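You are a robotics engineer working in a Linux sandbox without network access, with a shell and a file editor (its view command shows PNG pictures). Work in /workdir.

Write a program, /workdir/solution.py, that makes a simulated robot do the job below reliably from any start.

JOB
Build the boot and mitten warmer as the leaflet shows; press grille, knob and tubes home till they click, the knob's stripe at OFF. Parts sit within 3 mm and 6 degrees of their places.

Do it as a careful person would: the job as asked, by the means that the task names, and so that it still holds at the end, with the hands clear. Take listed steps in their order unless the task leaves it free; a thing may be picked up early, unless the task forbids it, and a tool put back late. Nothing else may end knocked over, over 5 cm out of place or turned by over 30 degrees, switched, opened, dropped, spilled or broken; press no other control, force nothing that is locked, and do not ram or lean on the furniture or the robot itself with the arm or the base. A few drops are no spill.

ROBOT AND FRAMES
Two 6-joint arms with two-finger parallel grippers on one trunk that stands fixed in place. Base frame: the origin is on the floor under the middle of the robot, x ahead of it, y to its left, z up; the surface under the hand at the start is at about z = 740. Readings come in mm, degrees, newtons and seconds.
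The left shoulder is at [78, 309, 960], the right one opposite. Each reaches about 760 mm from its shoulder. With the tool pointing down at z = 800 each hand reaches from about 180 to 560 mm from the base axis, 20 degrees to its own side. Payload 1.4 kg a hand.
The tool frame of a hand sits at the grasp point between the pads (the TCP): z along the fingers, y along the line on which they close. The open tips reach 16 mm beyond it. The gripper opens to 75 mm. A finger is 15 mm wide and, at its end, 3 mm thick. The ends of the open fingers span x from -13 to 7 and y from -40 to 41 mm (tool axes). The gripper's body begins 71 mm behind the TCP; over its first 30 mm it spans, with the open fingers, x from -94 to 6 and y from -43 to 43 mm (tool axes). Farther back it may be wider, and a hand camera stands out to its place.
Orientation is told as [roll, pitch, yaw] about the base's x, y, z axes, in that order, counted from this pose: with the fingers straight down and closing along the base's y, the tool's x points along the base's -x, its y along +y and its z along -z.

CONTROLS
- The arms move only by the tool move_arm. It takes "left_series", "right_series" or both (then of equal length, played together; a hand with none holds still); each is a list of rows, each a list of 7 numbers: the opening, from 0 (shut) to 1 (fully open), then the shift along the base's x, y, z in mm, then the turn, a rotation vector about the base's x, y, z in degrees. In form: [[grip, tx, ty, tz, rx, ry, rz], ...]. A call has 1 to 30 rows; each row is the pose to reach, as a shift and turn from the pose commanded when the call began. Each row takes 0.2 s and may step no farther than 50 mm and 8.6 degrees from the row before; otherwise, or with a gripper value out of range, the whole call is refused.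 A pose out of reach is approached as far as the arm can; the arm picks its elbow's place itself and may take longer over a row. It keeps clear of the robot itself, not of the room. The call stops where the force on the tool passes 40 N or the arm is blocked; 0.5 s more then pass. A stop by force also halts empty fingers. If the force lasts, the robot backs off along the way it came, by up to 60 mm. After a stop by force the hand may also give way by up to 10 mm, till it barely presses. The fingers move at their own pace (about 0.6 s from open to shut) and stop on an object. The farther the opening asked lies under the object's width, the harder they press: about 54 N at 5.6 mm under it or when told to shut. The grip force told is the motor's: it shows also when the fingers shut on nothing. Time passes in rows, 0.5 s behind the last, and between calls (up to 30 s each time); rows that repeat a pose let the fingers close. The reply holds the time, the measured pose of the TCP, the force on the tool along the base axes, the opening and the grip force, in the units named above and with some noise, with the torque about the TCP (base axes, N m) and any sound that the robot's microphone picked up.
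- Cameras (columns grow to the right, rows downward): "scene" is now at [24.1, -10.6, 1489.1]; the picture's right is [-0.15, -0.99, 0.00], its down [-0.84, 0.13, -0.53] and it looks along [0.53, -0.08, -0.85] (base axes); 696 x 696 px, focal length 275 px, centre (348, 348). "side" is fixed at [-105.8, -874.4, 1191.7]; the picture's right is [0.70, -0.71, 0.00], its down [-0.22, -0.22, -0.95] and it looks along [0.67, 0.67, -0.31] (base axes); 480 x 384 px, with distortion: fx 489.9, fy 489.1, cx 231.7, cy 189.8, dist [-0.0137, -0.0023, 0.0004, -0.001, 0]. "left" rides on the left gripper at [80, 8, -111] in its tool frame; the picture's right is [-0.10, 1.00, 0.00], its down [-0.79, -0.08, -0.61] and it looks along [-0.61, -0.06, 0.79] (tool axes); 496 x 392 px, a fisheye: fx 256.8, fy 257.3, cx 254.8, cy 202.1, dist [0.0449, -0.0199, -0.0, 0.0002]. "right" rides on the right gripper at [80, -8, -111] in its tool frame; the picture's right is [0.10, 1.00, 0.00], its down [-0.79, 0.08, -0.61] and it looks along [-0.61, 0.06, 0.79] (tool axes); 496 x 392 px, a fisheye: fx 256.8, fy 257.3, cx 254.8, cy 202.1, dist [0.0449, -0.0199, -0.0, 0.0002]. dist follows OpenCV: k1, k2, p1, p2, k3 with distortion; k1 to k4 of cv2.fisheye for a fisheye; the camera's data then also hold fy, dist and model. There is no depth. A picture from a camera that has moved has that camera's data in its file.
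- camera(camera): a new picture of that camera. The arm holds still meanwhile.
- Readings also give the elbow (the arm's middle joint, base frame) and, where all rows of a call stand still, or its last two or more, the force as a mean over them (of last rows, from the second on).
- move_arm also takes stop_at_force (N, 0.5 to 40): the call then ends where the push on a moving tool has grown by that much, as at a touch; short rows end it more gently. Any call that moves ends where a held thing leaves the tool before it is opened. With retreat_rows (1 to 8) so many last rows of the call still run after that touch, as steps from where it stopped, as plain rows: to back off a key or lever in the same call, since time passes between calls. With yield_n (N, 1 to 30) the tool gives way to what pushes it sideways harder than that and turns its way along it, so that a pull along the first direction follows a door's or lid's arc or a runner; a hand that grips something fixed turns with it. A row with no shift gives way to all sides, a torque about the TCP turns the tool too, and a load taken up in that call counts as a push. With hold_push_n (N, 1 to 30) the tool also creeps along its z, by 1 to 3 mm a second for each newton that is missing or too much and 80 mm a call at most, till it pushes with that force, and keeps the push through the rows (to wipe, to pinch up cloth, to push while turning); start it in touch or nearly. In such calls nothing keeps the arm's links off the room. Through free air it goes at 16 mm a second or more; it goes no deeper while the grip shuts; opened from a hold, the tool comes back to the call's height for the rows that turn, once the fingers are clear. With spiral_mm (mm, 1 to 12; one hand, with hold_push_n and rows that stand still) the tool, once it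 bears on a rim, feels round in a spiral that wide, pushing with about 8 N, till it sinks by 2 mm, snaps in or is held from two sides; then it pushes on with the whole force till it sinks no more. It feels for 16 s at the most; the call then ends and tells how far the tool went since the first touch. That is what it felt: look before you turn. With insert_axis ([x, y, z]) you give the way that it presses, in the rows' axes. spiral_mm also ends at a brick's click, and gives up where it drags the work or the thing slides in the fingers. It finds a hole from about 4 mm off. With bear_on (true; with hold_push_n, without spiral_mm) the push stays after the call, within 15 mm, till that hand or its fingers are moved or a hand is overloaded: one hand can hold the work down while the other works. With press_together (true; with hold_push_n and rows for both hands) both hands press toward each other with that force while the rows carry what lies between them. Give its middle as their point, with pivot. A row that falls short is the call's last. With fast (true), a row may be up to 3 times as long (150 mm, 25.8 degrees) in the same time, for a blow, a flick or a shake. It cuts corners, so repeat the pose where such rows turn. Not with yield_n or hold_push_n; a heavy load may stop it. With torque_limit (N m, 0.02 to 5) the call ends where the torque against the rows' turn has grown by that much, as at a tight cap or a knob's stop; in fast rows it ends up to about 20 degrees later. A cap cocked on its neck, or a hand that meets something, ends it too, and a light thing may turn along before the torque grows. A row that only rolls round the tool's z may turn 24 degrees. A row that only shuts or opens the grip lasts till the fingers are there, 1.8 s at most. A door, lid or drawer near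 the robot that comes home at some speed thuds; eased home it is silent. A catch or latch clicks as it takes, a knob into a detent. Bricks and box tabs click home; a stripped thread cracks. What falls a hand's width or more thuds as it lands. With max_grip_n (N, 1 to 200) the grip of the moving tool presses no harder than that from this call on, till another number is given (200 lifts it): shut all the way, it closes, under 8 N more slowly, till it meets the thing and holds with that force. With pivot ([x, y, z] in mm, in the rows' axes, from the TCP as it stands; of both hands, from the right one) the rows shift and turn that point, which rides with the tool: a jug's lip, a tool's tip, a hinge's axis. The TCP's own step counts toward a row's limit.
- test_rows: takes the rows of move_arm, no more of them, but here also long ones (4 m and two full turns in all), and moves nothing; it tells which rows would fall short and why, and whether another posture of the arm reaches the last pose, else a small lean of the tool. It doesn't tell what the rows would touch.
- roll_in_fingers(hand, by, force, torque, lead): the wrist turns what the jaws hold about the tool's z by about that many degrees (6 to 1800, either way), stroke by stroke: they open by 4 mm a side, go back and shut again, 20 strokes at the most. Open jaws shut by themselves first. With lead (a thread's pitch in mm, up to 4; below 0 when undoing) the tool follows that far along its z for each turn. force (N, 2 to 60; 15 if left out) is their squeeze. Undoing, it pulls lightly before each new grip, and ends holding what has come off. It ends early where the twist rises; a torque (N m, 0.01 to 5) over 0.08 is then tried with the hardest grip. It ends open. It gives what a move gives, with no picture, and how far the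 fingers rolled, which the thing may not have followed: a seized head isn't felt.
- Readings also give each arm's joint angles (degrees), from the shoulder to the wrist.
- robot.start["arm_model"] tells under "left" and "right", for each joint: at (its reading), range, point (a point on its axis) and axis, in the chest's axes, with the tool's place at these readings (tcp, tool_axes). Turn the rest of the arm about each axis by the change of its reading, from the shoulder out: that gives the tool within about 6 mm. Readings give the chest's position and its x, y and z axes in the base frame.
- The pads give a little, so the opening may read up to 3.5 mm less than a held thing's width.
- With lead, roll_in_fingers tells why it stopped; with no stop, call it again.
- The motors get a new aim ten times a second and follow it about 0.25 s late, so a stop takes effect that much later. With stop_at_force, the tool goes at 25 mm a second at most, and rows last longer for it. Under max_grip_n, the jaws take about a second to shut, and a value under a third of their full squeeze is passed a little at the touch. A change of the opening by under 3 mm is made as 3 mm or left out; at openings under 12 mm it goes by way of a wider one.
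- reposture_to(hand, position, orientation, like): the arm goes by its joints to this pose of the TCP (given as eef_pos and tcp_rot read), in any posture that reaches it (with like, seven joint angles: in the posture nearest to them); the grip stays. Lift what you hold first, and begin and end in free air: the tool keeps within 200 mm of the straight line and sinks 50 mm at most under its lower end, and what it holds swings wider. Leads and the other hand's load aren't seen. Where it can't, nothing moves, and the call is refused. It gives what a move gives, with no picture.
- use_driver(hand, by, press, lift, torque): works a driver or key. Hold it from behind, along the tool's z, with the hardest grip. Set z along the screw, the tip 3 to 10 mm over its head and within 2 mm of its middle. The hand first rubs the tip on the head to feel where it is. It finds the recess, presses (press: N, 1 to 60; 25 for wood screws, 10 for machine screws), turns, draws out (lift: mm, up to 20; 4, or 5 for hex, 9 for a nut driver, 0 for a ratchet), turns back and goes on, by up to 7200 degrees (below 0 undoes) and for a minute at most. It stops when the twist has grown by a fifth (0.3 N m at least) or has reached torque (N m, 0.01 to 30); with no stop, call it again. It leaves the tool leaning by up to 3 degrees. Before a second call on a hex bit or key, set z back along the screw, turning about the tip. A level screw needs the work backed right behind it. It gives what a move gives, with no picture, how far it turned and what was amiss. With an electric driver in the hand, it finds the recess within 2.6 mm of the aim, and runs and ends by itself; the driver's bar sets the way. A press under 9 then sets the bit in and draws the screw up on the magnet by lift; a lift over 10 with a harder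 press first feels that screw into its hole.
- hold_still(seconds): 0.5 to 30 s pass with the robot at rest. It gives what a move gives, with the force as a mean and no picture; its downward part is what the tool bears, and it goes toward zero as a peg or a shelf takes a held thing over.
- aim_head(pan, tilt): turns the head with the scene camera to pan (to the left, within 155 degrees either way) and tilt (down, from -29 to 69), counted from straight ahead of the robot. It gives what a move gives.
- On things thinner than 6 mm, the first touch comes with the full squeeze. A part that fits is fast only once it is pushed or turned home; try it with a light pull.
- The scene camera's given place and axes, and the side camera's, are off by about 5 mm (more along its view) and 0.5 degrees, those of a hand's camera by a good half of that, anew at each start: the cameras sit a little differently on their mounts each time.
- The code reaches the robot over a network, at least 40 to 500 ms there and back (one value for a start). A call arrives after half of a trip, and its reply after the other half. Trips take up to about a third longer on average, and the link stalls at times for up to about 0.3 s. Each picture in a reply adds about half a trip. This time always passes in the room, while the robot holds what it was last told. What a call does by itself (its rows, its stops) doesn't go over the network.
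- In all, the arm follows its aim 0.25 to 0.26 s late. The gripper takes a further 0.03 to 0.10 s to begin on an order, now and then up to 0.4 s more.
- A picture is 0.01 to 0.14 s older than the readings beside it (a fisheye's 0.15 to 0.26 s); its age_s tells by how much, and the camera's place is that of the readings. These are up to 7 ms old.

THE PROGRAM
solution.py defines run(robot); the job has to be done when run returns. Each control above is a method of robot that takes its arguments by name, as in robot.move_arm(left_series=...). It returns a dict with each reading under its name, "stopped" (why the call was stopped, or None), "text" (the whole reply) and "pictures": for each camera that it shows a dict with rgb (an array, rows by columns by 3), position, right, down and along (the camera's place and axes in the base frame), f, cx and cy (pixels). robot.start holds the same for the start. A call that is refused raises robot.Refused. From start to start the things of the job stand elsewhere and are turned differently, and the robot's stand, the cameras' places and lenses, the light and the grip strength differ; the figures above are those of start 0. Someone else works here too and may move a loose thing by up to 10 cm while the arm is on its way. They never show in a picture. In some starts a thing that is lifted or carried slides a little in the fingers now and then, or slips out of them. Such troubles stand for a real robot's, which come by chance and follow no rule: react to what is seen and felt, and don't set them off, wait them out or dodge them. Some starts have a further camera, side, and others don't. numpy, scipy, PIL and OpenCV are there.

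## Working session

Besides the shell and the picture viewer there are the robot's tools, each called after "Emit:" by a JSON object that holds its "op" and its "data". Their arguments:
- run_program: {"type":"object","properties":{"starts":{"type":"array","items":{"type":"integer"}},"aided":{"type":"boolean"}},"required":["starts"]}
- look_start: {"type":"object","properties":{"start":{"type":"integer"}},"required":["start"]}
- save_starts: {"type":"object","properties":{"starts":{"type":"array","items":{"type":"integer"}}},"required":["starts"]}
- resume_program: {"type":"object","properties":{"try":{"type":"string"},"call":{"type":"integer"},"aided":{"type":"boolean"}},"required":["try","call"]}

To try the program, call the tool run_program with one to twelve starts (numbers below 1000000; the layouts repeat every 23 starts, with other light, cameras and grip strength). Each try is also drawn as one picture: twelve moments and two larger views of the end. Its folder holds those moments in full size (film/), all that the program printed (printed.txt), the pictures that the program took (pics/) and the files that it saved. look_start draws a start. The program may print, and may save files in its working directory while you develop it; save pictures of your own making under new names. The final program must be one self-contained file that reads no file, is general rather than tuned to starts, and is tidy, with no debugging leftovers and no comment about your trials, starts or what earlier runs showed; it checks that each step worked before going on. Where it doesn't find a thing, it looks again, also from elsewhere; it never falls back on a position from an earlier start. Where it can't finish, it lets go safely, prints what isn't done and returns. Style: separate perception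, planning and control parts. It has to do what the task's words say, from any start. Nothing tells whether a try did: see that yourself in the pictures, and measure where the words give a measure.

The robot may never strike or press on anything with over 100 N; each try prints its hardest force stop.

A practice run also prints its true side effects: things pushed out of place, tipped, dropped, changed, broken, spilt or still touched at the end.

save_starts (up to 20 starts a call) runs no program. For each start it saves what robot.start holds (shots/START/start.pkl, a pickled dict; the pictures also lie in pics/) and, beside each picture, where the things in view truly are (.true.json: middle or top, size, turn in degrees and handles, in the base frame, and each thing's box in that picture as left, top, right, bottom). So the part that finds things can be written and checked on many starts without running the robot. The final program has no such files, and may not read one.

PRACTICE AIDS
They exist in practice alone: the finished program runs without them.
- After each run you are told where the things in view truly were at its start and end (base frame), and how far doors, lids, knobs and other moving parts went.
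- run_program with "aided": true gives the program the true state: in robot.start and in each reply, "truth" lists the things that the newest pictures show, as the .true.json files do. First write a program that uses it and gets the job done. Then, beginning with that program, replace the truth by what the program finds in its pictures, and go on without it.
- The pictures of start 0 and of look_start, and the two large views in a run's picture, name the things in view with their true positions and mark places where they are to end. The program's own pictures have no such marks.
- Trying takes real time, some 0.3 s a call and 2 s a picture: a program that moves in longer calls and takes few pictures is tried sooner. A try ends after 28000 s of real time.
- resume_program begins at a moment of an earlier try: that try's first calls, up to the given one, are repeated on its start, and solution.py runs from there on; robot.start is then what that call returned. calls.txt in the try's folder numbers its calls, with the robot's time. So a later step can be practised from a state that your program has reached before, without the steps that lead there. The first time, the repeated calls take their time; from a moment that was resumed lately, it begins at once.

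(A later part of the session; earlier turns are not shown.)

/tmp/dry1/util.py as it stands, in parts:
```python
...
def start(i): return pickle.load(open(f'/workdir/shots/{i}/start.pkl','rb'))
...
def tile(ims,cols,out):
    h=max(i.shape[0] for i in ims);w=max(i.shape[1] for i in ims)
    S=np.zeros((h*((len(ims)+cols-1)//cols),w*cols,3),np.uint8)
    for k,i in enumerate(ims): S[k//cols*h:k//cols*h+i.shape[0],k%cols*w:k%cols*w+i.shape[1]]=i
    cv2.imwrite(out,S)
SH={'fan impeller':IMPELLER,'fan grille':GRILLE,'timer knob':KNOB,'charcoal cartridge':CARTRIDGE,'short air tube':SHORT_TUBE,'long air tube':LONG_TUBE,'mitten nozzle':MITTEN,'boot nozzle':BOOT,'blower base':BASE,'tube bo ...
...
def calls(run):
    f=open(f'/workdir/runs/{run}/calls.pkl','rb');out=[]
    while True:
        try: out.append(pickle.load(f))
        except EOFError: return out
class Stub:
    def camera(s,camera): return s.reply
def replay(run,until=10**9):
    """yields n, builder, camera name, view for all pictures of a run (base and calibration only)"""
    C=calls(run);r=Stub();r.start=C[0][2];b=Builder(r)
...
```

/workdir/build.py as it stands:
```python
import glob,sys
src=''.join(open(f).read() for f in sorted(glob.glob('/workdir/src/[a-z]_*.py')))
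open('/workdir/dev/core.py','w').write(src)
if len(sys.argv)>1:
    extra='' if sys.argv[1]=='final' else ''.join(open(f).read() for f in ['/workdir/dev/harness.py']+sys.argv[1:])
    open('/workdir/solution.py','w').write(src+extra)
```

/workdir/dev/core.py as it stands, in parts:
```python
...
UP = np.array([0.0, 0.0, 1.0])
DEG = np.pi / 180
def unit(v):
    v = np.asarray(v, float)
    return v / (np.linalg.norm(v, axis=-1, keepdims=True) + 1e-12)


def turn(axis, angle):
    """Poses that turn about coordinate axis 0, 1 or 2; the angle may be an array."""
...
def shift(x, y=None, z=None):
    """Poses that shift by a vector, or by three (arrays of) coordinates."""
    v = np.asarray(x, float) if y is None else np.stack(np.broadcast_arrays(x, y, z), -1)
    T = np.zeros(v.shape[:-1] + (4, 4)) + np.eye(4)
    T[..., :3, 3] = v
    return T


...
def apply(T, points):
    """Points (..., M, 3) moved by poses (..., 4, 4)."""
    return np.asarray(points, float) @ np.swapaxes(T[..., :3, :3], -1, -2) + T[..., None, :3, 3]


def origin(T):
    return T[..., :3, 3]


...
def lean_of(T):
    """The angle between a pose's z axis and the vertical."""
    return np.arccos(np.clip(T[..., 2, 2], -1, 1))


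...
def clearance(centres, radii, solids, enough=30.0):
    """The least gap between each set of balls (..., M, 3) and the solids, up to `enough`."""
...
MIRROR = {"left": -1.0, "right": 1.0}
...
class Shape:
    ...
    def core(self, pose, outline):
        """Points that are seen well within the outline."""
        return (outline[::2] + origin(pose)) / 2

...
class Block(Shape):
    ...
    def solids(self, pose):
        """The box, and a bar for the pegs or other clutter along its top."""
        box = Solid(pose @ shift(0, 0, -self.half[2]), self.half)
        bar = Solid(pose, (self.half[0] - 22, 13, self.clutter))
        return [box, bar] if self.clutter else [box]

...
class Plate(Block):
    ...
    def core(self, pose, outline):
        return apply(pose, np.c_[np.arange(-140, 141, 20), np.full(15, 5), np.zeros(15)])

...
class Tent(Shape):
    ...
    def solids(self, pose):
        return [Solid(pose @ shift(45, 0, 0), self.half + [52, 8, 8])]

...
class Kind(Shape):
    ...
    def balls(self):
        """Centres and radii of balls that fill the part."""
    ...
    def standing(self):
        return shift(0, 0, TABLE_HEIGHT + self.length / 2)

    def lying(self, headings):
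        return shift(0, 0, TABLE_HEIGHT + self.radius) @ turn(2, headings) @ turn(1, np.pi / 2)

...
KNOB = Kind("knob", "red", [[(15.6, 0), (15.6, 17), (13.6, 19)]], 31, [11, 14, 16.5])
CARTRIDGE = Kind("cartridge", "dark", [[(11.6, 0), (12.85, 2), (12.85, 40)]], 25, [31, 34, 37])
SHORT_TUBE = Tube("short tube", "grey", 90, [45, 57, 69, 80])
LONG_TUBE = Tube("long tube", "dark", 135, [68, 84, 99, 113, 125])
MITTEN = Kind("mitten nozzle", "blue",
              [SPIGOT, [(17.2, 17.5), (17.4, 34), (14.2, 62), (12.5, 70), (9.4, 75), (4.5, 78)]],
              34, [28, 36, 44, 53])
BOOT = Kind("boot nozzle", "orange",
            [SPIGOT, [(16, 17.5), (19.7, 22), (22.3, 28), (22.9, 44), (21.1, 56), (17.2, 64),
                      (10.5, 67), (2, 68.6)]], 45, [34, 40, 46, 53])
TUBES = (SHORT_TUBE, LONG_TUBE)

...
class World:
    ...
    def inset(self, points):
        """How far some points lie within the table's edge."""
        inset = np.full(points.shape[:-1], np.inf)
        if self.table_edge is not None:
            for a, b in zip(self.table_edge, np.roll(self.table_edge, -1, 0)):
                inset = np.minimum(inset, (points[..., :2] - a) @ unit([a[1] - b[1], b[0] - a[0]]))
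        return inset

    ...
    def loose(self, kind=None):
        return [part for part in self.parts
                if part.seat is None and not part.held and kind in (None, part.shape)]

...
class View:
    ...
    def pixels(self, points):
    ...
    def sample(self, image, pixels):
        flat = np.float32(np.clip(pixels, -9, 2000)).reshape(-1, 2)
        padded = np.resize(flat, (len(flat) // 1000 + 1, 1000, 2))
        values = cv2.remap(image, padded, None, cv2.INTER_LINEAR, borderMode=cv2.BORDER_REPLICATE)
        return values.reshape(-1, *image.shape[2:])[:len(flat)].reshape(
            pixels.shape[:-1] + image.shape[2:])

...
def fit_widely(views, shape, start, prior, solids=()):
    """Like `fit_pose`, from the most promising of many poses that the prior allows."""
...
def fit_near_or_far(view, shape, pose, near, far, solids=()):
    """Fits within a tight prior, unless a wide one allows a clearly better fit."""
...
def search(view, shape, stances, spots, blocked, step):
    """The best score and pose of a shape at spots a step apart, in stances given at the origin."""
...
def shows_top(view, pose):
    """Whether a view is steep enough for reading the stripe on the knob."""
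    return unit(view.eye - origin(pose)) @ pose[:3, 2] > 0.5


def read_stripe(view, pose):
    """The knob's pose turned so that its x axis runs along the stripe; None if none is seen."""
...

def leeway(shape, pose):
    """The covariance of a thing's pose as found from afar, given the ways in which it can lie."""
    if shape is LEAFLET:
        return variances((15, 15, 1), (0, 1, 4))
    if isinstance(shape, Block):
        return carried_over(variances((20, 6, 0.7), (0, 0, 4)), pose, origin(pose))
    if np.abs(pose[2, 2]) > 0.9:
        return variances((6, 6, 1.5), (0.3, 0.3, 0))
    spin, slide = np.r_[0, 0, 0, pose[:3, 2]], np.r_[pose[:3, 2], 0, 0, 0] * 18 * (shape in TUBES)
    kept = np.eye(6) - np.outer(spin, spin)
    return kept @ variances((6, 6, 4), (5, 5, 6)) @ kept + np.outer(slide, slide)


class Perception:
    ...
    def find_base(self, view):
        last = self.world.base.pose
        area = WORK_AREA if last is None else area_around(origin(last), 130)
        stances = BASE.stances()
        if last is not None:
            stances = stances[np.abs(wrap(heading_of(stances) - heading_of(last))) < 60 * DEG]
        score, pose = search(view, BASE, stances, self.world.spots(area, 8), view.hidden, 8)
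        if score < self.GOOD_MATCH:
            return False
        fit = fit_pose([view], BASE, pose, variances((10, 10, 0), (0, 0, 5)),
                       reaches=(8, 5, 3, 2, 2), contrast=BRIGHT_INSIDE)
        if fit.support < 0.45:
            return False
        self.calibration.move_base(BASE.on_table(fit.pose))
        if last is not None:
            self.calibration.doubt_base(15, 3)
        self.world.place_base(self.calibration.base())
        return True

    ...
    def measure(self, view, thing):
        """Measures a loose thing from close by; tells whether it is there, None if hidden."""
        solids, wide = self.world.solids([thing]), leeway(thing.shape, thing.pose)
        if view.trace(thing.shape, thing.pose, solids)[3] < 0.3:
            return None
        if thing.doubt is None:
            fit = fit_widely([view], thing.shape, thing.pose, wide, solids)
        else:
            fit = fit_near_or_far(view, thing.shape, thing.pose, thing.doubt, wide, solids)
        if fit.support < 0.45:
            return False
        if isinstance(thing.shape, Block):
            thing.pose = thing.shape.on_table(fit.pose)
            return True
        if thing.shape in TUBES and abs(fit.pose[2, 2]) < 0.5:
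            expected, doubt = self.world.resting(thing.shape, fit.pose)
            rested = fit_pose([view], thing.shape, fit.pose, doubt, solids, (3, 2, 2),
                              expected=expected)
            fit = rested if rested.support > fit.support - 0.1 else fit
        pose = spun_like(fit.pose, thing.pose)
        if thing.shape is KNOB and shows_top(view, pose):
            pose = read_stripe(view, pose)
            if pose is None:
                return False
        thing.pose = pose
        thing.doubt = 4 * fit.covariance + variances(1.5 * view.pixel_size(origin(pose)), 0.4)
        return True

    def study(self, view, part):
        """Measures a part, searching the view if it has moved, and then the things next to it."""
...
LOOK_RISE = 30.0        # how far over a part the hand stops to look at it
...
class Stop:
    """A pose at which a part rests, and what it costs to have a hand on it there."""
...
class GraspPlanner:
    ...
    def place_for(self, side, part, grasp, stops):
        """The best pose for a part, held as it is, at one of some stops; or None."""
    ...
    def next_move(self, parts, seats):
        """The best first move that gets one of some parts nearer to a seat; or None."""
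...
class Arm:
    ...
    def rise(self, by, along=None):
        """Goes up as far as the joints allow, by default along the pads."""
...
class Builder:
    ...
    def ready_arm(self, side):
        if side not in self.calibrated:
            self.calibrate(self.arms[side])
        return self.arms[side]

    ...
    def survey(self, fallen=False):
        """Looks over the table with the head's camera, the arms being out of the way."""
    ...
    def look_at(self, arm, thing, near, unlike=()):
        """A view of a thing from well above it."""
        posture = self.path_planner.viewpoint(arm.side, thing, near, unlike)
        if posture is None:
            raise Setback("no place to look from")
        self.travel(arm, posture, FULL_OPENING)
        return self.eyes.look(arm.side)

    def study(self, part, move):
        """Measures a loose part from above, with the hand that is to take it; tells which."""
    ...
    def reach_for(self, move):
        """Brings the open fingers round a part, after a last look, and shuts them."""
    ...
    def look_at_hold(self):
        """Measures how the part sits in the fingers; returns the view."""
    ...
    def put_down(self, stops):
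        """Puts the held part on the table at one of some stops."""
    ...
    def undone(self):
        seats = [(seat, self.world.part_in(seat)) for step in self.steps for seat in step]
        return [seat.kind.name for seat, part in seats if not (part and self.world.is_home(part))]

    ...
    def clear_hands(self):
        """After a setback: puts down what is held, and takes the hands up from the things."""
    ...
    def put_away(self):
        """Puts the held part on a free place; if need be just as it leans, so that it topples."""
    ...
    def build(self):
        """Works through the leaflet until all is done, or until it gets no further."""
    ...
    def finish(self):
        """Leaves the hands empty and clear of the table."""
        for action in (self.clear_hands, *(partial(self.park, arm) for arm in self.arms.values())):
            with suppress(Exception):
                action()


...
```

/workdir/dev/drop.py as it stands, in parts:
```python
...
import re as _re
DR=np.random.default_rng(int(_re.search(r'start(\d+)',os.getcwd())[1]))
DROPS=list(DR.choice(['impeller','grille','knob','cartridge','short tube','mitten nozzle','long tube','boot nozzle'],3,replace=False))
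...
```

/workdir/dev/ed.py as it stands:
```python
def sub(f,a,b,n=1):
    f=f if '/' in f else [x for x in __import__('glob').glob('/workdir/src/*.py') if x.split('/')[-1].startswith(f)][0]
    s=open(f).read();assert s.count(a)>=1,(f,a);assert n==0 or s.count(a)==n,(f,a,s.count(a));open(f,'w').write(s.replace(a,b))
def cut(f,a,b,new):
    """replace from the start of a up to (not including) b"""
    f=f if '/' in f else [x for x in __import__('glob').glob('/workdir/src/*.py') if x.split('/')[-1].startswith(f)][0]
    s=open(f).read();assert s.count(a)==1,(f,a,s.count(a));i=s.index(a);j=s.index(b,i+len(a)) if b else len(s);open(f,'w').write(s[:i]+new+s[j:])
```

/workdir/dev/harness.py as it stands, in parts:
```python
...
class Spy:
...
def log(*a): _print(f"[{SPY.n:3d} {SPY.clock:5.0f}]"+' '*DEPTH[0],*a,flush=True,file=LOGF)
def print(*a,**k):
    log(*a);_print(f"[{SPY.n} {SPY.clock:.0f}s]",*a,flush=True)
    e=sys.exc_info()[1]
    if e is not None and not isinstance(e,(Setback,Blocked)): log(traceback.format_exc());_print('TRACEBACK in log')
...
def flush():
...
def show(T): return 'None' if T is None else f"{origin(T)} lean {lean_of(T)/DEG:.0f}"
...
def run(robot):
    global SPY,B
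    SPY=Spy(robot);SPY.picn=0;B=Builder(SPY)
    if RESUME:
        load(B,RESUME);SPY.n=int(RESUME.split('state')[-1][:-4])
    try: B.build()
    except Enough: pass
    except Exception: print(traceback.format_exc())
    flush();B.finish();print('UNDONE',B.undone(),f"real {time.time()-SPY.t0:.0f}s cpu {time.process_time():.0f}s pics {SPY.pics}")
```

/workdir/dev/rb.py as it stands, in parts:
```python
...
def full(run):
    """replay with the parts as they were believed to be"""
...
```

```bash
cd /workdir; grep -n "DROP\|Setback" runs/035_start105/log.txt | head -30; echo; grep -n "DROP\|Setback" runs/035_start108/log.txt | head -30
```

```text
44:[ 55   122]   DROP grille [455.2 235.3 858. ] lean 11
45:[ 57   124] Setback: dropped.
191:[216   442]   DROP short tube [604.7  -3.7 922.1] lean 82
193:[218   445] Setback: dropped.
423:[441   947]   DROP boot nozzle [ 512.9 -280.4  845.7] lean 2
424:[443   949] Setback: dropped.
460:[476  1013] Setback: the boot nozzle is not as expected.

21:[ 31    65]   DROP impeller [401.3 -12.8 872.8] lean 9
22:[ 33    68] Setback: dropped.
321:[381   794]   DROP mitten nozzle [ 516.1 -185.1  899. ] lean 4
323:[383   797] Setback: dropped.
358:[415   856] Setback: the mitten nozzle is not as expected.
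370:[424   878] Setback: the mitten nozzle is not as expected.
398:[453   934] Setback: the mitten nozzle is not as expected.
510:[571  1191]   DROP boot nozzle [ 445.6 -248.3  830.6] lean 2
511:[573  1194] Setback: dropped.
```

```bash
cd /workdir; sed -n 423,505p runs/035_start105/log.txt | cut -c1-190 | grep -v "steer\|look:"; cat dev/pic.py
```

```text
[441   947]   DROP boot nozzle [ 512.9 -280.4  845.7] lean 2
[443   949] Setback: dropped.
[443   949] clear_hands 
[444   950] supply ======== boot nozzle (real 1736s, 95 pics)
[444   950]  next_move: boot nozzle right cost 2.5 sure True from [ 587. -415.  773.] lean 25 roll 0 to (111.0, 38.0) lean 25 hold -0 open 57 
[447   954]  find: boot nozzle False  
[447   954]  find: boot nozzle False  
[447   954]  measure: boot nozzle True sup 0.85 vis 1.00 moved 2.3mm 1.1d [ 586.  -415.9  775.2] lean 1 ERR [2.7 0.4 1.2] tilt est 1 true 0 
[447   954]  measure: rack True sup 1.00 vis 0.74 moved 2.3mm 0.0d [ 478.1 -418.2  758. ] lean 0  
[447   954]  next_move: boot nozzle right cost 2.5 sure True from [ 586. -416.  775.] lean 24 roll 0 to (111.0, 38.0) lean 25 hold -0 open 57 
[451   963]  measure: boot nozzle True sup 0.80 vis 1.00 moved 2.2mm 3.1d [ 586.1 -413.9  774.2] lean 2 ERR [2.6 2.4 0.2] tilt est 2 true 0 
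[453   969]  grip: width 44.2 at [-0.1 -0.   7.7] ax -25.0 -0.0 
[456   972]  measure_held: sup 0.96 vis 0.55 moved 0.9mm 0.3d at [-1.  -0.3  7.3] ax -24.9 0.3 ERR [ 2.7  1.4 -0.6] tilt est 1 true 1 
[456   972]  fit 
[460   979]   measure_held: sup 0.86 vis 0.56 moved 1.3mm 1.4d at [-0.6 -0.2  6.5] ax -26.1 0.9 ERR [-0.1  1.5  0.2] tilt est 1 true 2 
[460   979]   measure_seated: long tube True sup 0.88 vis 0.43 moved 0.4mm 0.3d lean 0.3 ERR [ 0.7  1.  -0.5] tilt est 0 true 0 
[463   988]   mount: seek: True 
[465   990]   let_go:  
[467   992]   measure_seated: boot nozzle True sup 0.80 vis 0.83 moved 0.6mm 0.0d lean 0.3 ERR [-0.5  1.4  0.3] tilt est 0 true 0 
[467   992] supply ======== boot nozzle (real 1796s, 100 pics)
[467   992]  survey 
[469   996]   find: boot nozzle [ 569.9 -123.2  762.8] lean 90 ERR [ -5.7 -12.1  -0.2] tilt est 90 true 90 
[469   996]  survey: lost: [] 
[469   996]  next_move: None 
[472  1002]  measure: boot nozzle True sup 0.66 vis 1.00 moved 2.0mm 9.4d [ 569.8 -121.5  763.8] lean 91 ERR [ -5.8 -10.4   0.8] tilt est 89 true 90 
[472  1002]  next_move: boot nozzle right cost 12.6 sure True from [ 570. -122.  764.] lean 15 roll -15 to [ 320. -300.  763.] lean 0 hold -0 open 57 
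[476  1013]  measure: boot nozzle False sup 0.43 vis 1.00 moved 0.7mm 1.1d [ 569.8 -121.5  763.8] lean 91 ERR [ -5.8 -10.4   0.8] tilt est 89 true 90 
[476  1013] Setback: the boot nozzle is not as expected.
[476  1013] clear_hands 
[477  1015] supply ======== boot nozzle (real 1819s, 103 pics)
[477  1015]  next_move: boot nozzle right cost 16.6 sure True from [ 570. -122.  764.] lean 15 roll -15 to [ 320. -300.  763.] lean 0 hold -0 open 57 cpu 4s
[480  1026]  measure: boot nozzle True sup 0.63 vis 1.00 moved 2.0mm 1.8d [ 569.2 -119.7  763.2] lean 92 ERR [-6.4 -8.6  0.2] tilt est 88 true 90 
[480  1026]  next_move: boot nozzle right cost 19.2 sure True from [ 569. -120.  763.] lean 15 roll -15 to [ 320. -300.  763.] lean 0 hold -0 open 57 cpu 5s
[484  1040]  measure: boot nozzle True sup 0.47 vis 1.00 moved 2.4mm 1.3d [ 569.8 -122.   763.9] lean 93 ERR [ -5.8 -10.8   0.9] tilt est 87 true 90 
[488  1049]  grip: width 44.5 at [ 1.6  0.  11.7] ax -90.6 0.0 
[491  1052]  measure_held: sup 0.27 vis 0.68 moved 2.7mm 1.0d None ERR [ -6.2 -13.1  -0.5] tilt est 87 true 90 
[491  1052]  put_down 
[491  1052]   route: right 112 min gap -2 
[495  1062]   measure_held: sup 0.36 vis 0.67 moved 2.2mm 0.6d None ERR [ 0.9 15.2 -0.4] tilt est 90 true 93 
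[500  1072]   let_go:  
[500  1072] supply ======== boot nozzle (real 1887s, 107 pics)
[500  1072]  next_move: boot nozzle right cost 3.4 sure True from [ 321. -300.  763.] lean 38 roll 0 to (-111.0, 38.0) lean 52 hold -0 open 57 
[503  1076]  measure: boot nozzle True sup 0.65 vis 1.00 moved 7.5mm 7.4d [ 327.3 -303.9  762.9] lean 83 ERR [ 0.5 13.6 -0.1] tilt est 83 true 90 
[503  1076]  next_move: boot nozzle right cost 3.2 sure True from [ 327. -304.  763.] lean 38 roll -0 to (-111.0, 38.0) lean 45 hold -0 open 57 
[507  1082]  measure: boot nozzle True sup 0.47 vis 1.00 moved 0.5mm 1.1d [ 327.7 -304.1  762.8] lean 81 ERR [ 0.9 13.4 -0.2] tilt est 81 true 90 
[509  1088]  grip: width 44.5 at [-0.2 -0.   8.1] ax -45.1 0.0 
[512  1091]  measure_held: sup 0.44 vis 0.56 moved 15.5mm 3.3d None ERR [ 1.6 12.4  0. ] tilt est 82 true 90 
[512  1091]  fit 
[512  1091]   route: right 114 min gap 15 
[516  1100]   measure_held: sup 0.37 vis 0.60 moved 0.6mm 0.7d None ERR [ -3.4   0.9 -14.2] tilt est 1 true 171 
[516  1100]   measure_seated: long tube True sup 0.85 vis 0.60 moved 0.6mm 0.4d lean 0.4 ERR [-1.5  0.7 -0.3] tilt est 0 true 0 
[519  1109]   mount: seek: True 
[521  1111]   let_go:  
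[523  1113]   measure_seated: boot nozzle True sup 0.52 vis 0.79 moved 0.4mm 0.1d lean 0.4 ERR [ -3.1   0.8 -14.5] tilt est 0 true 173 
[523  1113] inspect 
[526  1119]  measure_seated: impeller None sup 0.00 vis 0.00 moved 0.0mm 0.0d lean 0.0 ERR [-1.7  0.4 -0. ] tilt est 0 true 0 
[526  1119]  measure_seated: grille True sup 1.00 vis 0.52 moved 0.3mm 0.0d lean 0.0 ERR [-0.7  0.4  0.5] tilt est 0 true 0 
[526  1119]  measure_seated: knob True sup 0.97 vis 1.00 moved 0.4mm 0.2d lean 0.0 ERR [0.8 0.4 0.5] tilt est 0 true 0 yaw err 0.6 
[526  1119]  measure_seated: cartridge True sup 1.00 vis 0.39 moved 0.7mm 0.2d lean 0.0 ERR [-0.4  0.4 -0. ] tilt est 0 true 0 
[526  1119]  measure_seated: cartridge True sup 1.00 vis 0.40 moved 0.5mm 0.1d lean 0.0 ERR [-0.3  0.4 -0. ] tilt est 0 true 0 
[526  1119]  measure_seated: short tube True sup 0.83 vis 0.36 moved 1.8mm 1.2d lean 1.2 ERR [-2.3  0.1 -0.3] tilt est 1 true 0 
import sys;sys.path.insert(0,'/workdir/dev')
from util import *
# usage: pic.py cols scale run:n,n ...
ims=[];sc=float(sys.argv[2])
for a in sys.argv[3:]:
    r,ns=a.split(':');C=calls(r)
    for n in map(int,ns.split(',')):
        name,kw,rep=C[n];im=rep['pictures'][kw['camera']]['rgb'][:,:,::-1]
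        im=(255*(im/255.)**.8).astype(np.uint8)
        if kw['camera']!='scene': im=im[::-1,::-1]
        im=cv2.resize(im,None,fx=sc,fy=sc,interpolation=cv2.INTER_CUBIC);cv2.putText(im,f'{r} {n}',(3,14),0,.5,(0,255,255));ims.append(im)
tile(ims,int(sys.argv[1]),'/workdir/view/a.png')
```

```bash
cd /workdir; ls runs | grep 034 | head -3; grep -n "measure_held" runs/034_start17/log.txt | sed -n 5,10p | cut -c1-100;  grep -n "measure: cartridge" runs/034_start17/log.txt | cut -c1-100; grep -n "cartridge" runs/035_start1*/log.txt | grep "DROP\|true 9" | cut -c1-200 | head
```

```text
034_start12
034_start17
034_start27
72:[ 94   164]  measure_held: sup 0.95 vis 0.68 moved 0.5mm 0.2d at [ 3.4 -0.3 14.7] ax -24.9 0.2 ER
75:[ 98   170]   measure_held: sup 0.97 vis 0.56 moved 0.2mm 0.4d at [ 3.5 -0.1 14.9] ax -24.7 0.2 E
107:[134   230]  measure_held: sup 1.00 vis 0.57 moved 0.7mm 1.4d at [-1.9  0.1 24.8] ax 6.3 -0.3 ER
110:[138   240]   measure_held: sup 1.00 vis 0.47 moved 0.5mm 0.9d at [-1.6 -0.1 24.7] ax 5.8 -0.5 E
127:[158   268]  measure_held: sup 1.00 vis 0.57 moved 1.0mm 1.1d at [-2.8 -0.4 24.2] ax 6.0 0.2 ERR
130:[162   274]   measure_held: sup 1.00 vis 0.35 moved 0.9mm 0.9d at [-2.6 -0.4 24.2] ax 5.8 0.2 ER
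14:[ 21    40]  measure: cartridge True sup 1.00 vis 1.00 moved 1.4mm 0.2d [418.6 199.3 759.2] lean 
101:[125   218]  measure: cartridge True sup 0.97 vis 1.00 moved 0.6mm 0.5d [419.2 199.2 759.1] lean
104:[129   222]  measure: cartridge True sup 0.97 vis 1.00 moved 2.6mm 0.5d [418.8 197.9 756.8] lean
120:[149   256]  measure: cartridge True sup 0.94 vis 1.00 moved 0.9mm 0.2d [385.6  80.8 759.2] lean
124:[153   261]  measure: cartridge True sup 0.94 vis 1.00 moved 1.8mm 0.7d [386.   81.3 757.4] lean
runs/035_start106/log.txt:100:[128   272]   DROP cartridge [489.8 -51.  945. ] lean 13
runs/035_start110/log.txt:110:[129   271]   DROP cartridge [463.7 -32.6 890.2] lean 8
```

```bash
cd /workdir/dev; cat > pc.py <<'EOF'
from util import *
ims=[]
for run,n in (('034_start17',129),('034_start17',153),('034_start17',138),('036',0)):
    if not n: continue
    im=calls(run)[n][2]['pictures'];im=list(im.values())[0]['rgb'][:,:,::-1]
    im=(255*(im/255.)**.6).astype(np.uint8)[::-1,::-1]
    ims.append(cv2.resize(im[100:260,170:330],None,fx=3,fy=3,interpolation=cv2.INTER_CUBIC))
import json
im=cv2.imread('/workdir/start0/pics/000_side.png');ims.append(im)
tile(ims,2,'/workdir/view/a.png')
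EOF
python pc.py
```

```text
(no output)
```

View /workdir/view/a.png

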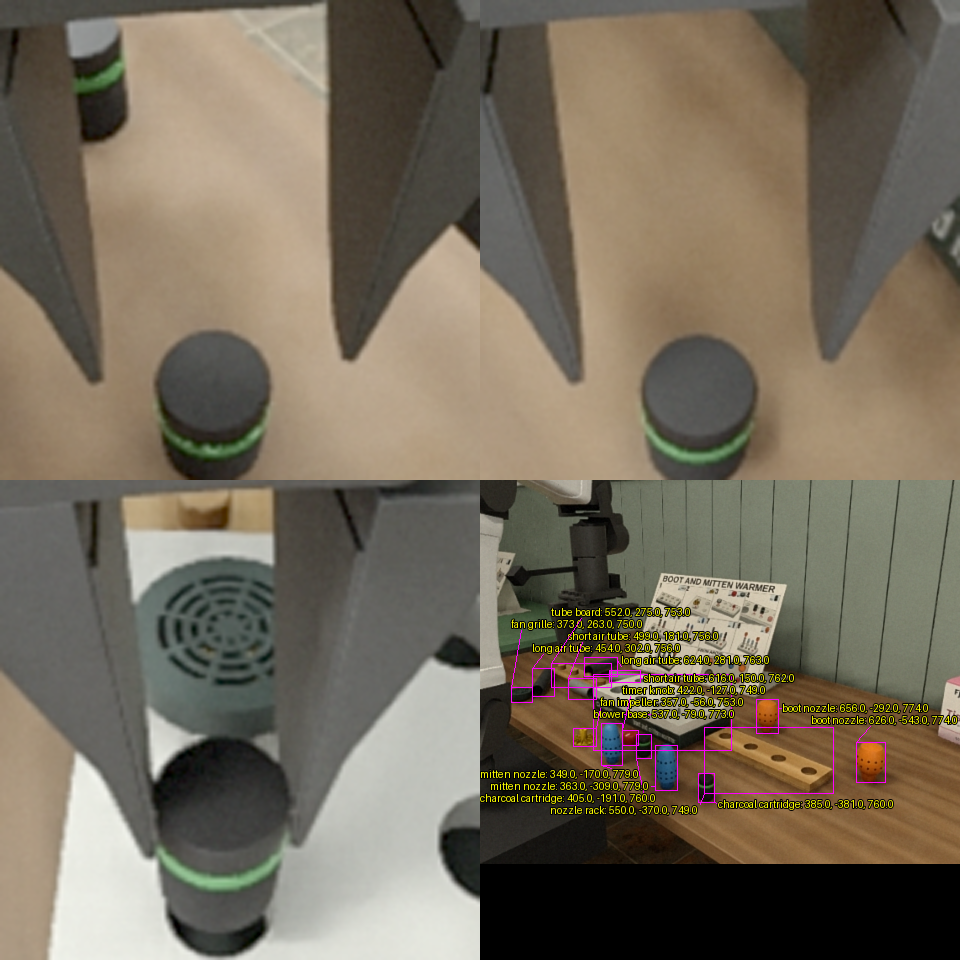

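```bash
cd /workdir/dev; cat > e44.py <<'EOF'
from ed import *
sub('f','''def leeway(shape, pose):''','''def by_its_band(view, pose):
    """The pose of a fallen cartridge, turned so that its green band is on its upper half."""
    axis, heights = pose[:3, 2], np.arange(-14, 15)
    facing = unit(np.cross(np.cross(axis, view.eye - origin(pose)), axis))
    points = origin(pose) + CARTRIDGE.radius * facing + np.outer(heights, axis)
    red, green, _ = view.sample(view.rgb, view.pixels(points)).T
    return pose if heights[(green - red).argmax()] >= 0 else pose @ turn(0, np.pi)


def leeway(shape, pose):''')
cut('f','''        if thing.doubt is None:
            fit = fit_widely''','''        if fit.support < 0.45:
            return False
        if isinstance(thing.shape, Block):''','''        lying = abs(thing.pose[2, 2]) < 0.5
        if thing.doubt is None:
            fit = fit_widely([view], thing.shape, thing.pose, wide, solids)
        else:
            fit = fit_near_or_far(view, thing.shape, thing.pose, thing.doubt, wide, solids)
        if lying and thing.shape in NOZZLES:
            end_for_end = fit.pose @ shift(0, 0, 2 * thing.shape.holds.mean()) @ turn(0, np.pi)
            fit = max(fit, fit_widely([view], thing.shape, end_for_end, wide, solids),
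                      key=lambda option: option.support)
''')
sub('f','''        if thing.shape in TUBES and abs(fit.pose[2, 2]) < 0.5:
''','''        if lying and thing.shape in TUBES:
''')
sub('f','''        if thing.shape is KNOB and shows_top(view, pose):
            pose = read_stripe(view, pose)
''','''        if lying and thing.shape is CARTRIDGE:
            pose = by_its_band(view, pose)
        if thing.shape is KNOB and shows_top(view, pose):
            pose = read_stripe(view, pose)
''')
sub('c','TUBES = (SHORT_TUBE, LONG_TUBE)','TUBES, NOZZLES = (SHORT_TUBE, LONG_TUBE), (MITTEN, BOOT)')
EOF
python e44.py; cd ..; python build.py; cat dev/rb.py; grep -n "measure: mitten\|measure_held" runs/035_start108/log.txt | awk -F'[][]' '$2+0>380 && $2+0<520' | cut -c1-170
```

```text
import sys,os;sys.path.insert(0,'/workdir/dev')
if os.environ.get('OLD'):
    import core_old;sys.modules['core']=core_old
import core
from util import *
def loadstate(f):
    class U(pickle.Unpickler):
        def persistent_load(s,k): return getattr(core,k,None)
    return U(open(f,'rb')).load()
def full(run):
    """replay with the parts as they were believed to be"""
    S={int(f.split('state')[-1][:-4]):f for f in glob.glob(f'/workdir/runs/{run}/state*.pkl')}
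    C=calls(run);r=Stub();r.start=C[0][2];b=Builder(r)
    for n,(name,kw,rep) in enumerate(C[1:],1):
        if name=='camera':
            r.reply=rep;v=b.eyes.look(kw['camera']);yield n,b,kw['camera'],v,rep
        elif isinstance(rep,dict):
            for s in MIRROR:
                if s+'_series' in kw or kw.get('hand')==s: b.arms[s].read(rep);b.arms[s].command=b.arms[s].q
            if rep.get('heard'): b.calibration.doubt_base(1,.3)
        if n in S and b.world.base.pose is not None:
            w=loadstate(S[n])['world'];D=b.world.base.pose@inverse(w.base.pose)
            for p in w.parts+w.fixtures:
                if p.pose is not None: p.pose=D@p.pose
            b.world.parts,b.world.fixtures=w.parts,w.fixtures
if __name__=='__main__':
    L=[];inner=core.fit_pose
    def fp(views,shape,*a,**k):
        f=inner(views,shape,*a,**k)
        if shape is BASE: L.append(f)
        return f
    core.fit_pose=fp;su=Calibration.surprise;SU=[]
    Calibration.surprise=lambda s,*a:SU.append(su(s,*a)) or SU[-1]
    for run in sys.argv[1:]:
        rows=[]
        for n,b,cam,v,rep in full(run):
            if L: rows.append((n,v.shows_base,L[-1].support,L[-1].visible,SU[-1] if SU else 0))
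            L.clear();SU.clear()
        R=np.array(rows,float);print(run,len(R),'sup %.3f surprise %.2f'%(R[:,2].mean(),R[:,4].mean()),' '.join(f"[{r[0]} {'' if r[1] else 'X '}{r[2]:.2f} v{r[3]:.2f} s{r[4]:.1f}]" for r in rows if r[2]<.8 or r[4]>4.5),flush=True)
329:[387   802]  measure: mitten nozzle True sup 0.97 vis 1.00 moved 1.9mm 0.2d [ 574.2 -190.2  780.1] lean 0 ERR [ 0.5 -0.6  1.1] tilt est 0 true 0 
330:[387   802]  measure: mitten nozzle True sup 0.67 vis 0.43 moved 2.0mm 5.0d [ 449.  -196.1  759.3] lean 93 ERR [ 8.3 -2.6  1.3] tilt est 87 true 90 
334:[391   811]  measure: mitten nozzle True sup 0.76 vis 1.00 moved 2.7mm 0.6d [ 575.3 -188.1  778.8] lean 1 ERR [ 1.6  1.5 -0.2] tilt est 1 true 0 
337:[397   822]  measure_held: sup 0.78 vis 0.53 moved 1.7mm 0.6d at [-8.4  0.2 -0.3] ax -50.4 -0.2 ERR [2.2 0.5 0.4] tilt est 1 true 1 
340:[401   829]   measure_held: sup 0.84 vis 0.54 moved 1.4mm 1.0d at [-8.3  0.3  0. ] ax -50.8 0.2 ERR [ 2.4 -0.9 -0.4] tilt est 1 true 1 
351:[411   848]  measure: mitten nozzle True sup 0.61 vis 1.00 moved 1.6mm 16.8d [ 449.  -195.   758.1] lean 109 ERR [ 9.4 -1.5  0.1] tilt est 71 true 90 
357:[415   856]  measure: mitten nozzle False sup 0.45 vis 1.00 moved 3.6mm 0.6d [ 449.  -195.   758.1] lean 109 ERR [ 8.9 -1.7  0.1] tilt est 71 true 90 
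363:[420   867]  measure: mitten nozzle True sup 0.53 vis 1.00 moved 0.7mm 0.4d [ 449.5 -194.6  757.6] lean 108 ERR [ 9.4 -1.4 -0.4] tilt est 72 true 90 
369:[424   878]  measure: mitten nozzle False sup 0.42 vis 1.00 moved 1.0mm 1.7d [ 449.5 -194.6  757.6] lean 108 ERR [ 9.3 -1.4 -0.4] tilt est 72 true 90 
375:[429   889]  measure: mitten nozzle True sup 0.54 vis 1.00 moved 1.1mm 0.6d [ 449.4 -194.7  758.7] lean 109 ERR [ 9.2 -1.4  0.7] tilt est 71 true 90 
381:[433   899]  measure: mitten nozzle True sup 0.47 vis 1.00 moved 4.6mm 1.4d [ 450.6 -195.   754.3] lean 108 ERR [10.4 -1.8 -3.7] tilt est 72 true 90 
384:[438   907]  measure_held: sup 0.43 vis 0.66 moved 0.9mm 1.4d None ERR [10.5 -2.5 -1.8] tilt est 72 true 90 
388:[441   916]   measure_held: sup 0.54 vis 0.80 moved 14.3mm 5.1d at [ 1.4  1.1 20.3] ax -94.7 1.0 ERR [ -1.8   2.7 -12.6] tilt est 85 true 108 
393:[449   929]  measure: mitten nozzle True sup 0.45 vis 1.00 moved 3.7mm 5.0d [ 378.3 -202.4  754. ] lean 86 ERR [-0.9  0.8 -4. ] tilt est 86 true 98 
397:[453   934]  measure: mitten nozzle False sup 0.41 vis 1.00 moved 2.5mm 8.7d [ 378.3 -202.4  754. ] lean 86 ERR [-0.9  0.8 -4. ] tilt est 86 true 98 
403:[457   944]  measure: mitten nozzle True sup 0.63 vis 1.00 moved 0.6mm 3.6d [ 378.3 -202.7  753.5] lean 82 ERR [-0.9  0.5 -4.5] tilt est 82 true 98 
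407:[461   951]  measure: mitten nozzle True sup 0.71 vis 1.00 moved 4.4mm 10.5d [ 379.3 -205.5  750.2] lean 73 ERR [ 0.2 -2.3 -7.8] tilt est 73 true 98 
410:[466   959]  measure_held: sup 0.75 vis 0.62 moved 2.3mm 4.6d at [-3.4  0.8 11. ] ax 44.6 0.2 ERR [ 3.4 -3.4 -5.8] tilt est 77 true 97 
413:[471   972]   measure_held: sup 0.77 vis 0.44 moved 0.9mm 1.7d at [-3.1  1.2 10.3] ax 45.9 -1.0 ERR [ 3.9 -4.5 -2.6] tilt est 2 true 174 
439:[495  1022]  measure_held: sup 0.78 vis 0.82 moved 1.2mm 0.3d at [-0.8  0.4  8.3] ax 47.8 0.0 ERR [-3.  -0.4  0.4] tilt est 85 true 95 
442:[499  1031]   measure_held: sup 0.84 vis 0.58 moved 0.7mm 0.4d at [-0.6  0.1  7.9] ax 48.4 0.2 ERR [0.9 0.6 1.6] tilt est 1 true 0 
```

```bash
cd /workdir/dev; cat > tn.py <<'EOF'
from rb import *
for run,ns,kind in (('035_start108',(387,411,415,420,424,429,433,449,453,457,461),MITTEN),('035_start105',(472,476,480,484,503,507),BOOT)):
    for n,b,cam,v,rep in full(run):
        if n in ns:
            for p in b.world.loose(kind):
                if p.pose is not None and abs(p.pose[2,2])<.5:
                    keep=p.pose,p.doubt;L=[];fw=core.fit_widely
                    def w(*a,**k): f=fw(*a,**k);L.append(round(f.support,2));return f
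                    core.fit_widely=w;p.doubt=None;r=b.eyes.measure(v,p);core.fit_widely=fw
                    t=min((t for t in rep['truth'] if SH.get(t['name']) is kind),key=lambda t:np.linalg.norm(t['centre']-origin(p.pose))) if rep.get('truth') else None
                    print(run,n,r,L,origin(p.pose),p.pose[:3,2],'lean %.0f'%(lean_of(p.pose)/DEG),t and (t['centre'],t['tilt']),flush=True);p.pose,p.doubt=keep
        if n>max(ns): break
EOF
python tn.py
```

```text
Traceback (most recent call last):
  File "/workdir/dev/tn.py", line 3, in <module>
    for n,b,cam,v,rep in full(run):
                         ~~~~^^^^^
  File "/workdir/dev/rb.py", line 16, in full
    r.reply=rep;v=b.eyes.look(kw['camera']);yield n,b,kw['camera'],v,rep
                  ~~~~~~~~~~~^^^^^^^^^^^^^^
  File "/workdir/dev/core.py", line 1342, in look
    self.arms[name].settle()
    ~~~~~~~~~~~~~~~~~~~~~~^^
  File "/workdir/dev/core.py", line 2204, in settle
    self.read(self.robot.hold_still(seconds=0.5))
              ^^^^^^^^^^^^^^^^^^^^^
AttributeError: 'Stub' object has no attribute 'hold_still'
```

```bash
cd /workdir/dev; python - <<'EOF'
from ed import *
sub('/workdir/dev/util.py','''    def camera(s,camera): return s.reply
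''','''    def camera(s,camera): return s.reply
    def hold_still(s,seconds): return s.still
''')
sub('/workdir/dev/rb.py','''        elif isinstance(rep,dict):
''','''        elif name=='hold_still': r.still=rep
        elif isinstance(rep,dict):
''')
EOF
python tn.py
```

```text
035_start108 411 True [np.float64(0.57), np.float64(1.0)] [ 441.9  -193.55  755.49] [-0.99  0.11  0.05] lean 87 ([436.0, -192.0, 758.0], 90)
035_start108 415 True [np.float64(0.5), np.float64(0.99)] [ 441.62 -193.73  755.64] [-0.99  0.11  0.02] lean 89 ([436.0, -192.0, 758.0], 90)
035_start108 420 True [np.float64(0.56), np.float64(0.99)] [ 441.57 -193.68  757.69] [-0.99  0.11  0.1 ] lean 84 ([436.0, -192.0, 758.0], 90)
035_start108 424 True [np.float64(0.46), np.float64(0.99)] [ 441.62 -193.87  755.86] [-0.99  0.11  0.04] lean 88 ([436.0, -192.0, 758.0], 90)
035_start108 429 True [np.float64(0.56), np.float64(0.99)] [ 441.73 -193.8   757.73] [-0.99  0.11  0.11] lean 84 ([436.0, -192.0, 758.0], 90)
035_start108 433 True [np.float64(0.48), np.float64(0.98)] [ 441.56 -193.8   756.29] [-0.99  0.11  0.03] lean 88 ([436.0, -192.0, 758.0], 90)
035_start108 449 True [np.float64(0.45), np.float64(0.96)] [ 380.03 -204.57  754.68] [ 0.47 -0.86 -0.19] lean 101 ([375.0, -202.0, 758.0], 98)
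035_start108 453 True [np.float64(0.43), np.float64(0.89)] [ 380.93 -205.74  758.12] [ 0.46 -0.86 -0.24] lean 104 ([375.0, -202.0, 758.0], 98)
035_start108 457 True [np.float64(0.66), np.float64(0.91)] [ 380.54 -204.74  755.94] [ 0.46 -0.87 -0.17] lean 100 ([375.0, -202.0, 758.0], 98)
035_start108 461 True [np.float64(0.71), np.float64(0.78)] [ 378.69 -204.08  751.95] [ 0.34 -0.86 -0.38] lean 113 ([375.0, -202.0, 758.0], 98)
035_start105 480 True [np.float64(0.64), np.float64(0.93)] [ 574.88 -107.26  762.97] [-0.42 -0.91  0.05] lean 87 ([568.0, -101.0, 763.0], 90)
035_start105 484 True [np.float64(0.54), np.float64(0.84)] [ 575.04 -110.02  764.09] [-0.41 -0.91  0.05] lean 87 ([568.0, -101.0, 763.0], 90)
035_start105 503 True [np.float64(0.67), np.float64(0.95)] [ 327.09 -316.85  763.81] [-0.02  1.    0.03] lean 88 ([322.0, -311.0, 763.0], 90)
035_start105 507 True [np.float64(0.5), np.float64(0.9)] [ 327.57 -317.03  766.35] [-0.02  0.99 -0.11] lean 96 ([322.0, -311.0, 763.0], 90)
```

```bash
cd /workdir/dev; cat > scr.py <<'EOF'
# scramble experiment: the robot first rearranges the parts at random, then starts afresh
import re as _re
SR=np.random.default_rng(int(_re.search(r'start(\d+)',os.getcwd())[1]))
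def _gap(b,part,T):
    c,r=part.shape.balls();return clearance(apply(T,c),r,b.world.solids([part]),99.)
def scramble(b):
    b.survey();w=b.world;pl=b.grasp_planner
    tubes=[p for p in w.parts if p.shape in TUBES];rest=[p for p in w.parts if p.shape not in TUBES]
    order=[rest[k] for k in SR.permutation(9)[:4]]+[tubes[k] for k in SR.permutation(4)[:3]]
    for part in order:
        try:
            if part.pose is None: continue
            part.foot_odds=99;m=pl.next_move([part],[])
            if m is None: continue
            b.study(part,m);m=pl.next_move([part],[])
            if m is None: continue
            arm=b.ready_arm(m.side);b.reach_for(m);arm.rise(LOOK_RISE+10,UP);b.look_at_hold()
            board=origin(w.fixtures[2].pose) if w.fixtures[2].pose is not None else np.array([520,330,0])
            for _ in range(600):
                if part.shape in TUBES:
                    T=shift(board[0]+SR.uniform(-130,160),board[1]+SR.uniform(-150,170),0)@part.shape.lying(SR.uniform(0,7))
                    up=next((h for h in (0,13,28,34) if _gap(b,part,shift(0,0,h+1)@T)>0.5),None)
                    if up is None or w.inset(origin(T)[None])[0]<95: continue
                    T=shift(0,0,up+2)@T;c,r=part.shape.balls()
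                    if clearance(apply(shift(0,0,-up)@T,c),r,[s for p in [w.base]+rest if p.pose is not None for s in p.solids()],99.)<5: continue
                else:
                    T=shift(SR.uniform(250,760),SR.uniform(-560,520),0)@part.shape.standing()@turn(2,SR.uniform(0,7))
                    if not 4<_gap(b,part,T)<22 or w.inset(origin(T)[None])[0]<45: continue
                pose=pl.place_for(arm.side,part,b.hold.grasp,[Stop(T)])
                if pose is not None: break
            else: b.put_away();continue
            b.put_down([Stop(pose)]);log('SCRAMBLED',part.shape.name,show(pose))
            if part.shape in TUBES: b.eyes.study(b.look_at(arm,part,arm.q),part)
        except Exception as e:
            log('scramble trouble',repr(e))
            with suppress(Exception): b.clear_hands()
    b.finish()
def run(robot):
    global SPY,B
    SPY=Spy(robot);SPY.picn=0;old=B=Builder(SPY);scramble(B)
    SPY.start=SPY.hold_still(seconds=0.5);B=Builder(SPY)
    for s in MIRROR: B.arms[s].command=old.arms[s].command;B.arms[s].opening=old.arms[s].opening
    print('AFRESH')
    try: B.build()
    except Exception: print(traceback.format_exc())
    flush();B.finish();print('UNDONE',B.undone(),f"real {time.time()-SPY.t0:.0f}s cpu {time.process_time():.0f}s pics {SPY.pics}")
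EOF
cd ..; python build.py dev/scr.py; cat dev/chk.py | head -40
```

```text
"""short digest of runs: setbacks, sounds, odd fits, number of seeks, final truth check"""
import sys,re,glob
for pat in sys.argv[1:]:
  for d in sorted(glob.glob(f'/workdir/runs/{pat}*')):
    L=open(d+'/log.txt').read().splitlines();print('==',d.split('/')[-1],L[-1][:150])
    print('   seeks',sum('seek: True' in l for l in L),'failed',sum('seek: False' in l for l in L),'circles',sum(bool(re.search(r'circ [0-9]\.',l)) for l in L),'relays',sum(l.strip().endswith('put_down') for l in L),'blocked',sum('was blocked' in l for l in L))
    for l in L:
        m=re.search(r'base True sup ([0-9.]+).*surprise ([0-9.]+)',l)
        odd=m and (float(m[1])<.7 or float(m[2])>6)
        g=re.search(r'min gap (-?\d+)',l)
        e=re.search(r'measure\w*:.*(True|sup).*ERR \[([^\]]*)\]',l)
        big=e and 'False' not in l and max(abs(float(x)) for x in e[2].split())>(4 if 'held' in l or 'seated' in l else 9)
        if odd or big or (g and int(g[1])<0) or any(k in l for k in('Setback','pop','thud','REFUSED','seek: False','press: False','Traceback','NONE','put_right','turn_to','force')) or ('TEXT' in l and 'snap' not in l): print('  ',l[:190])
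```

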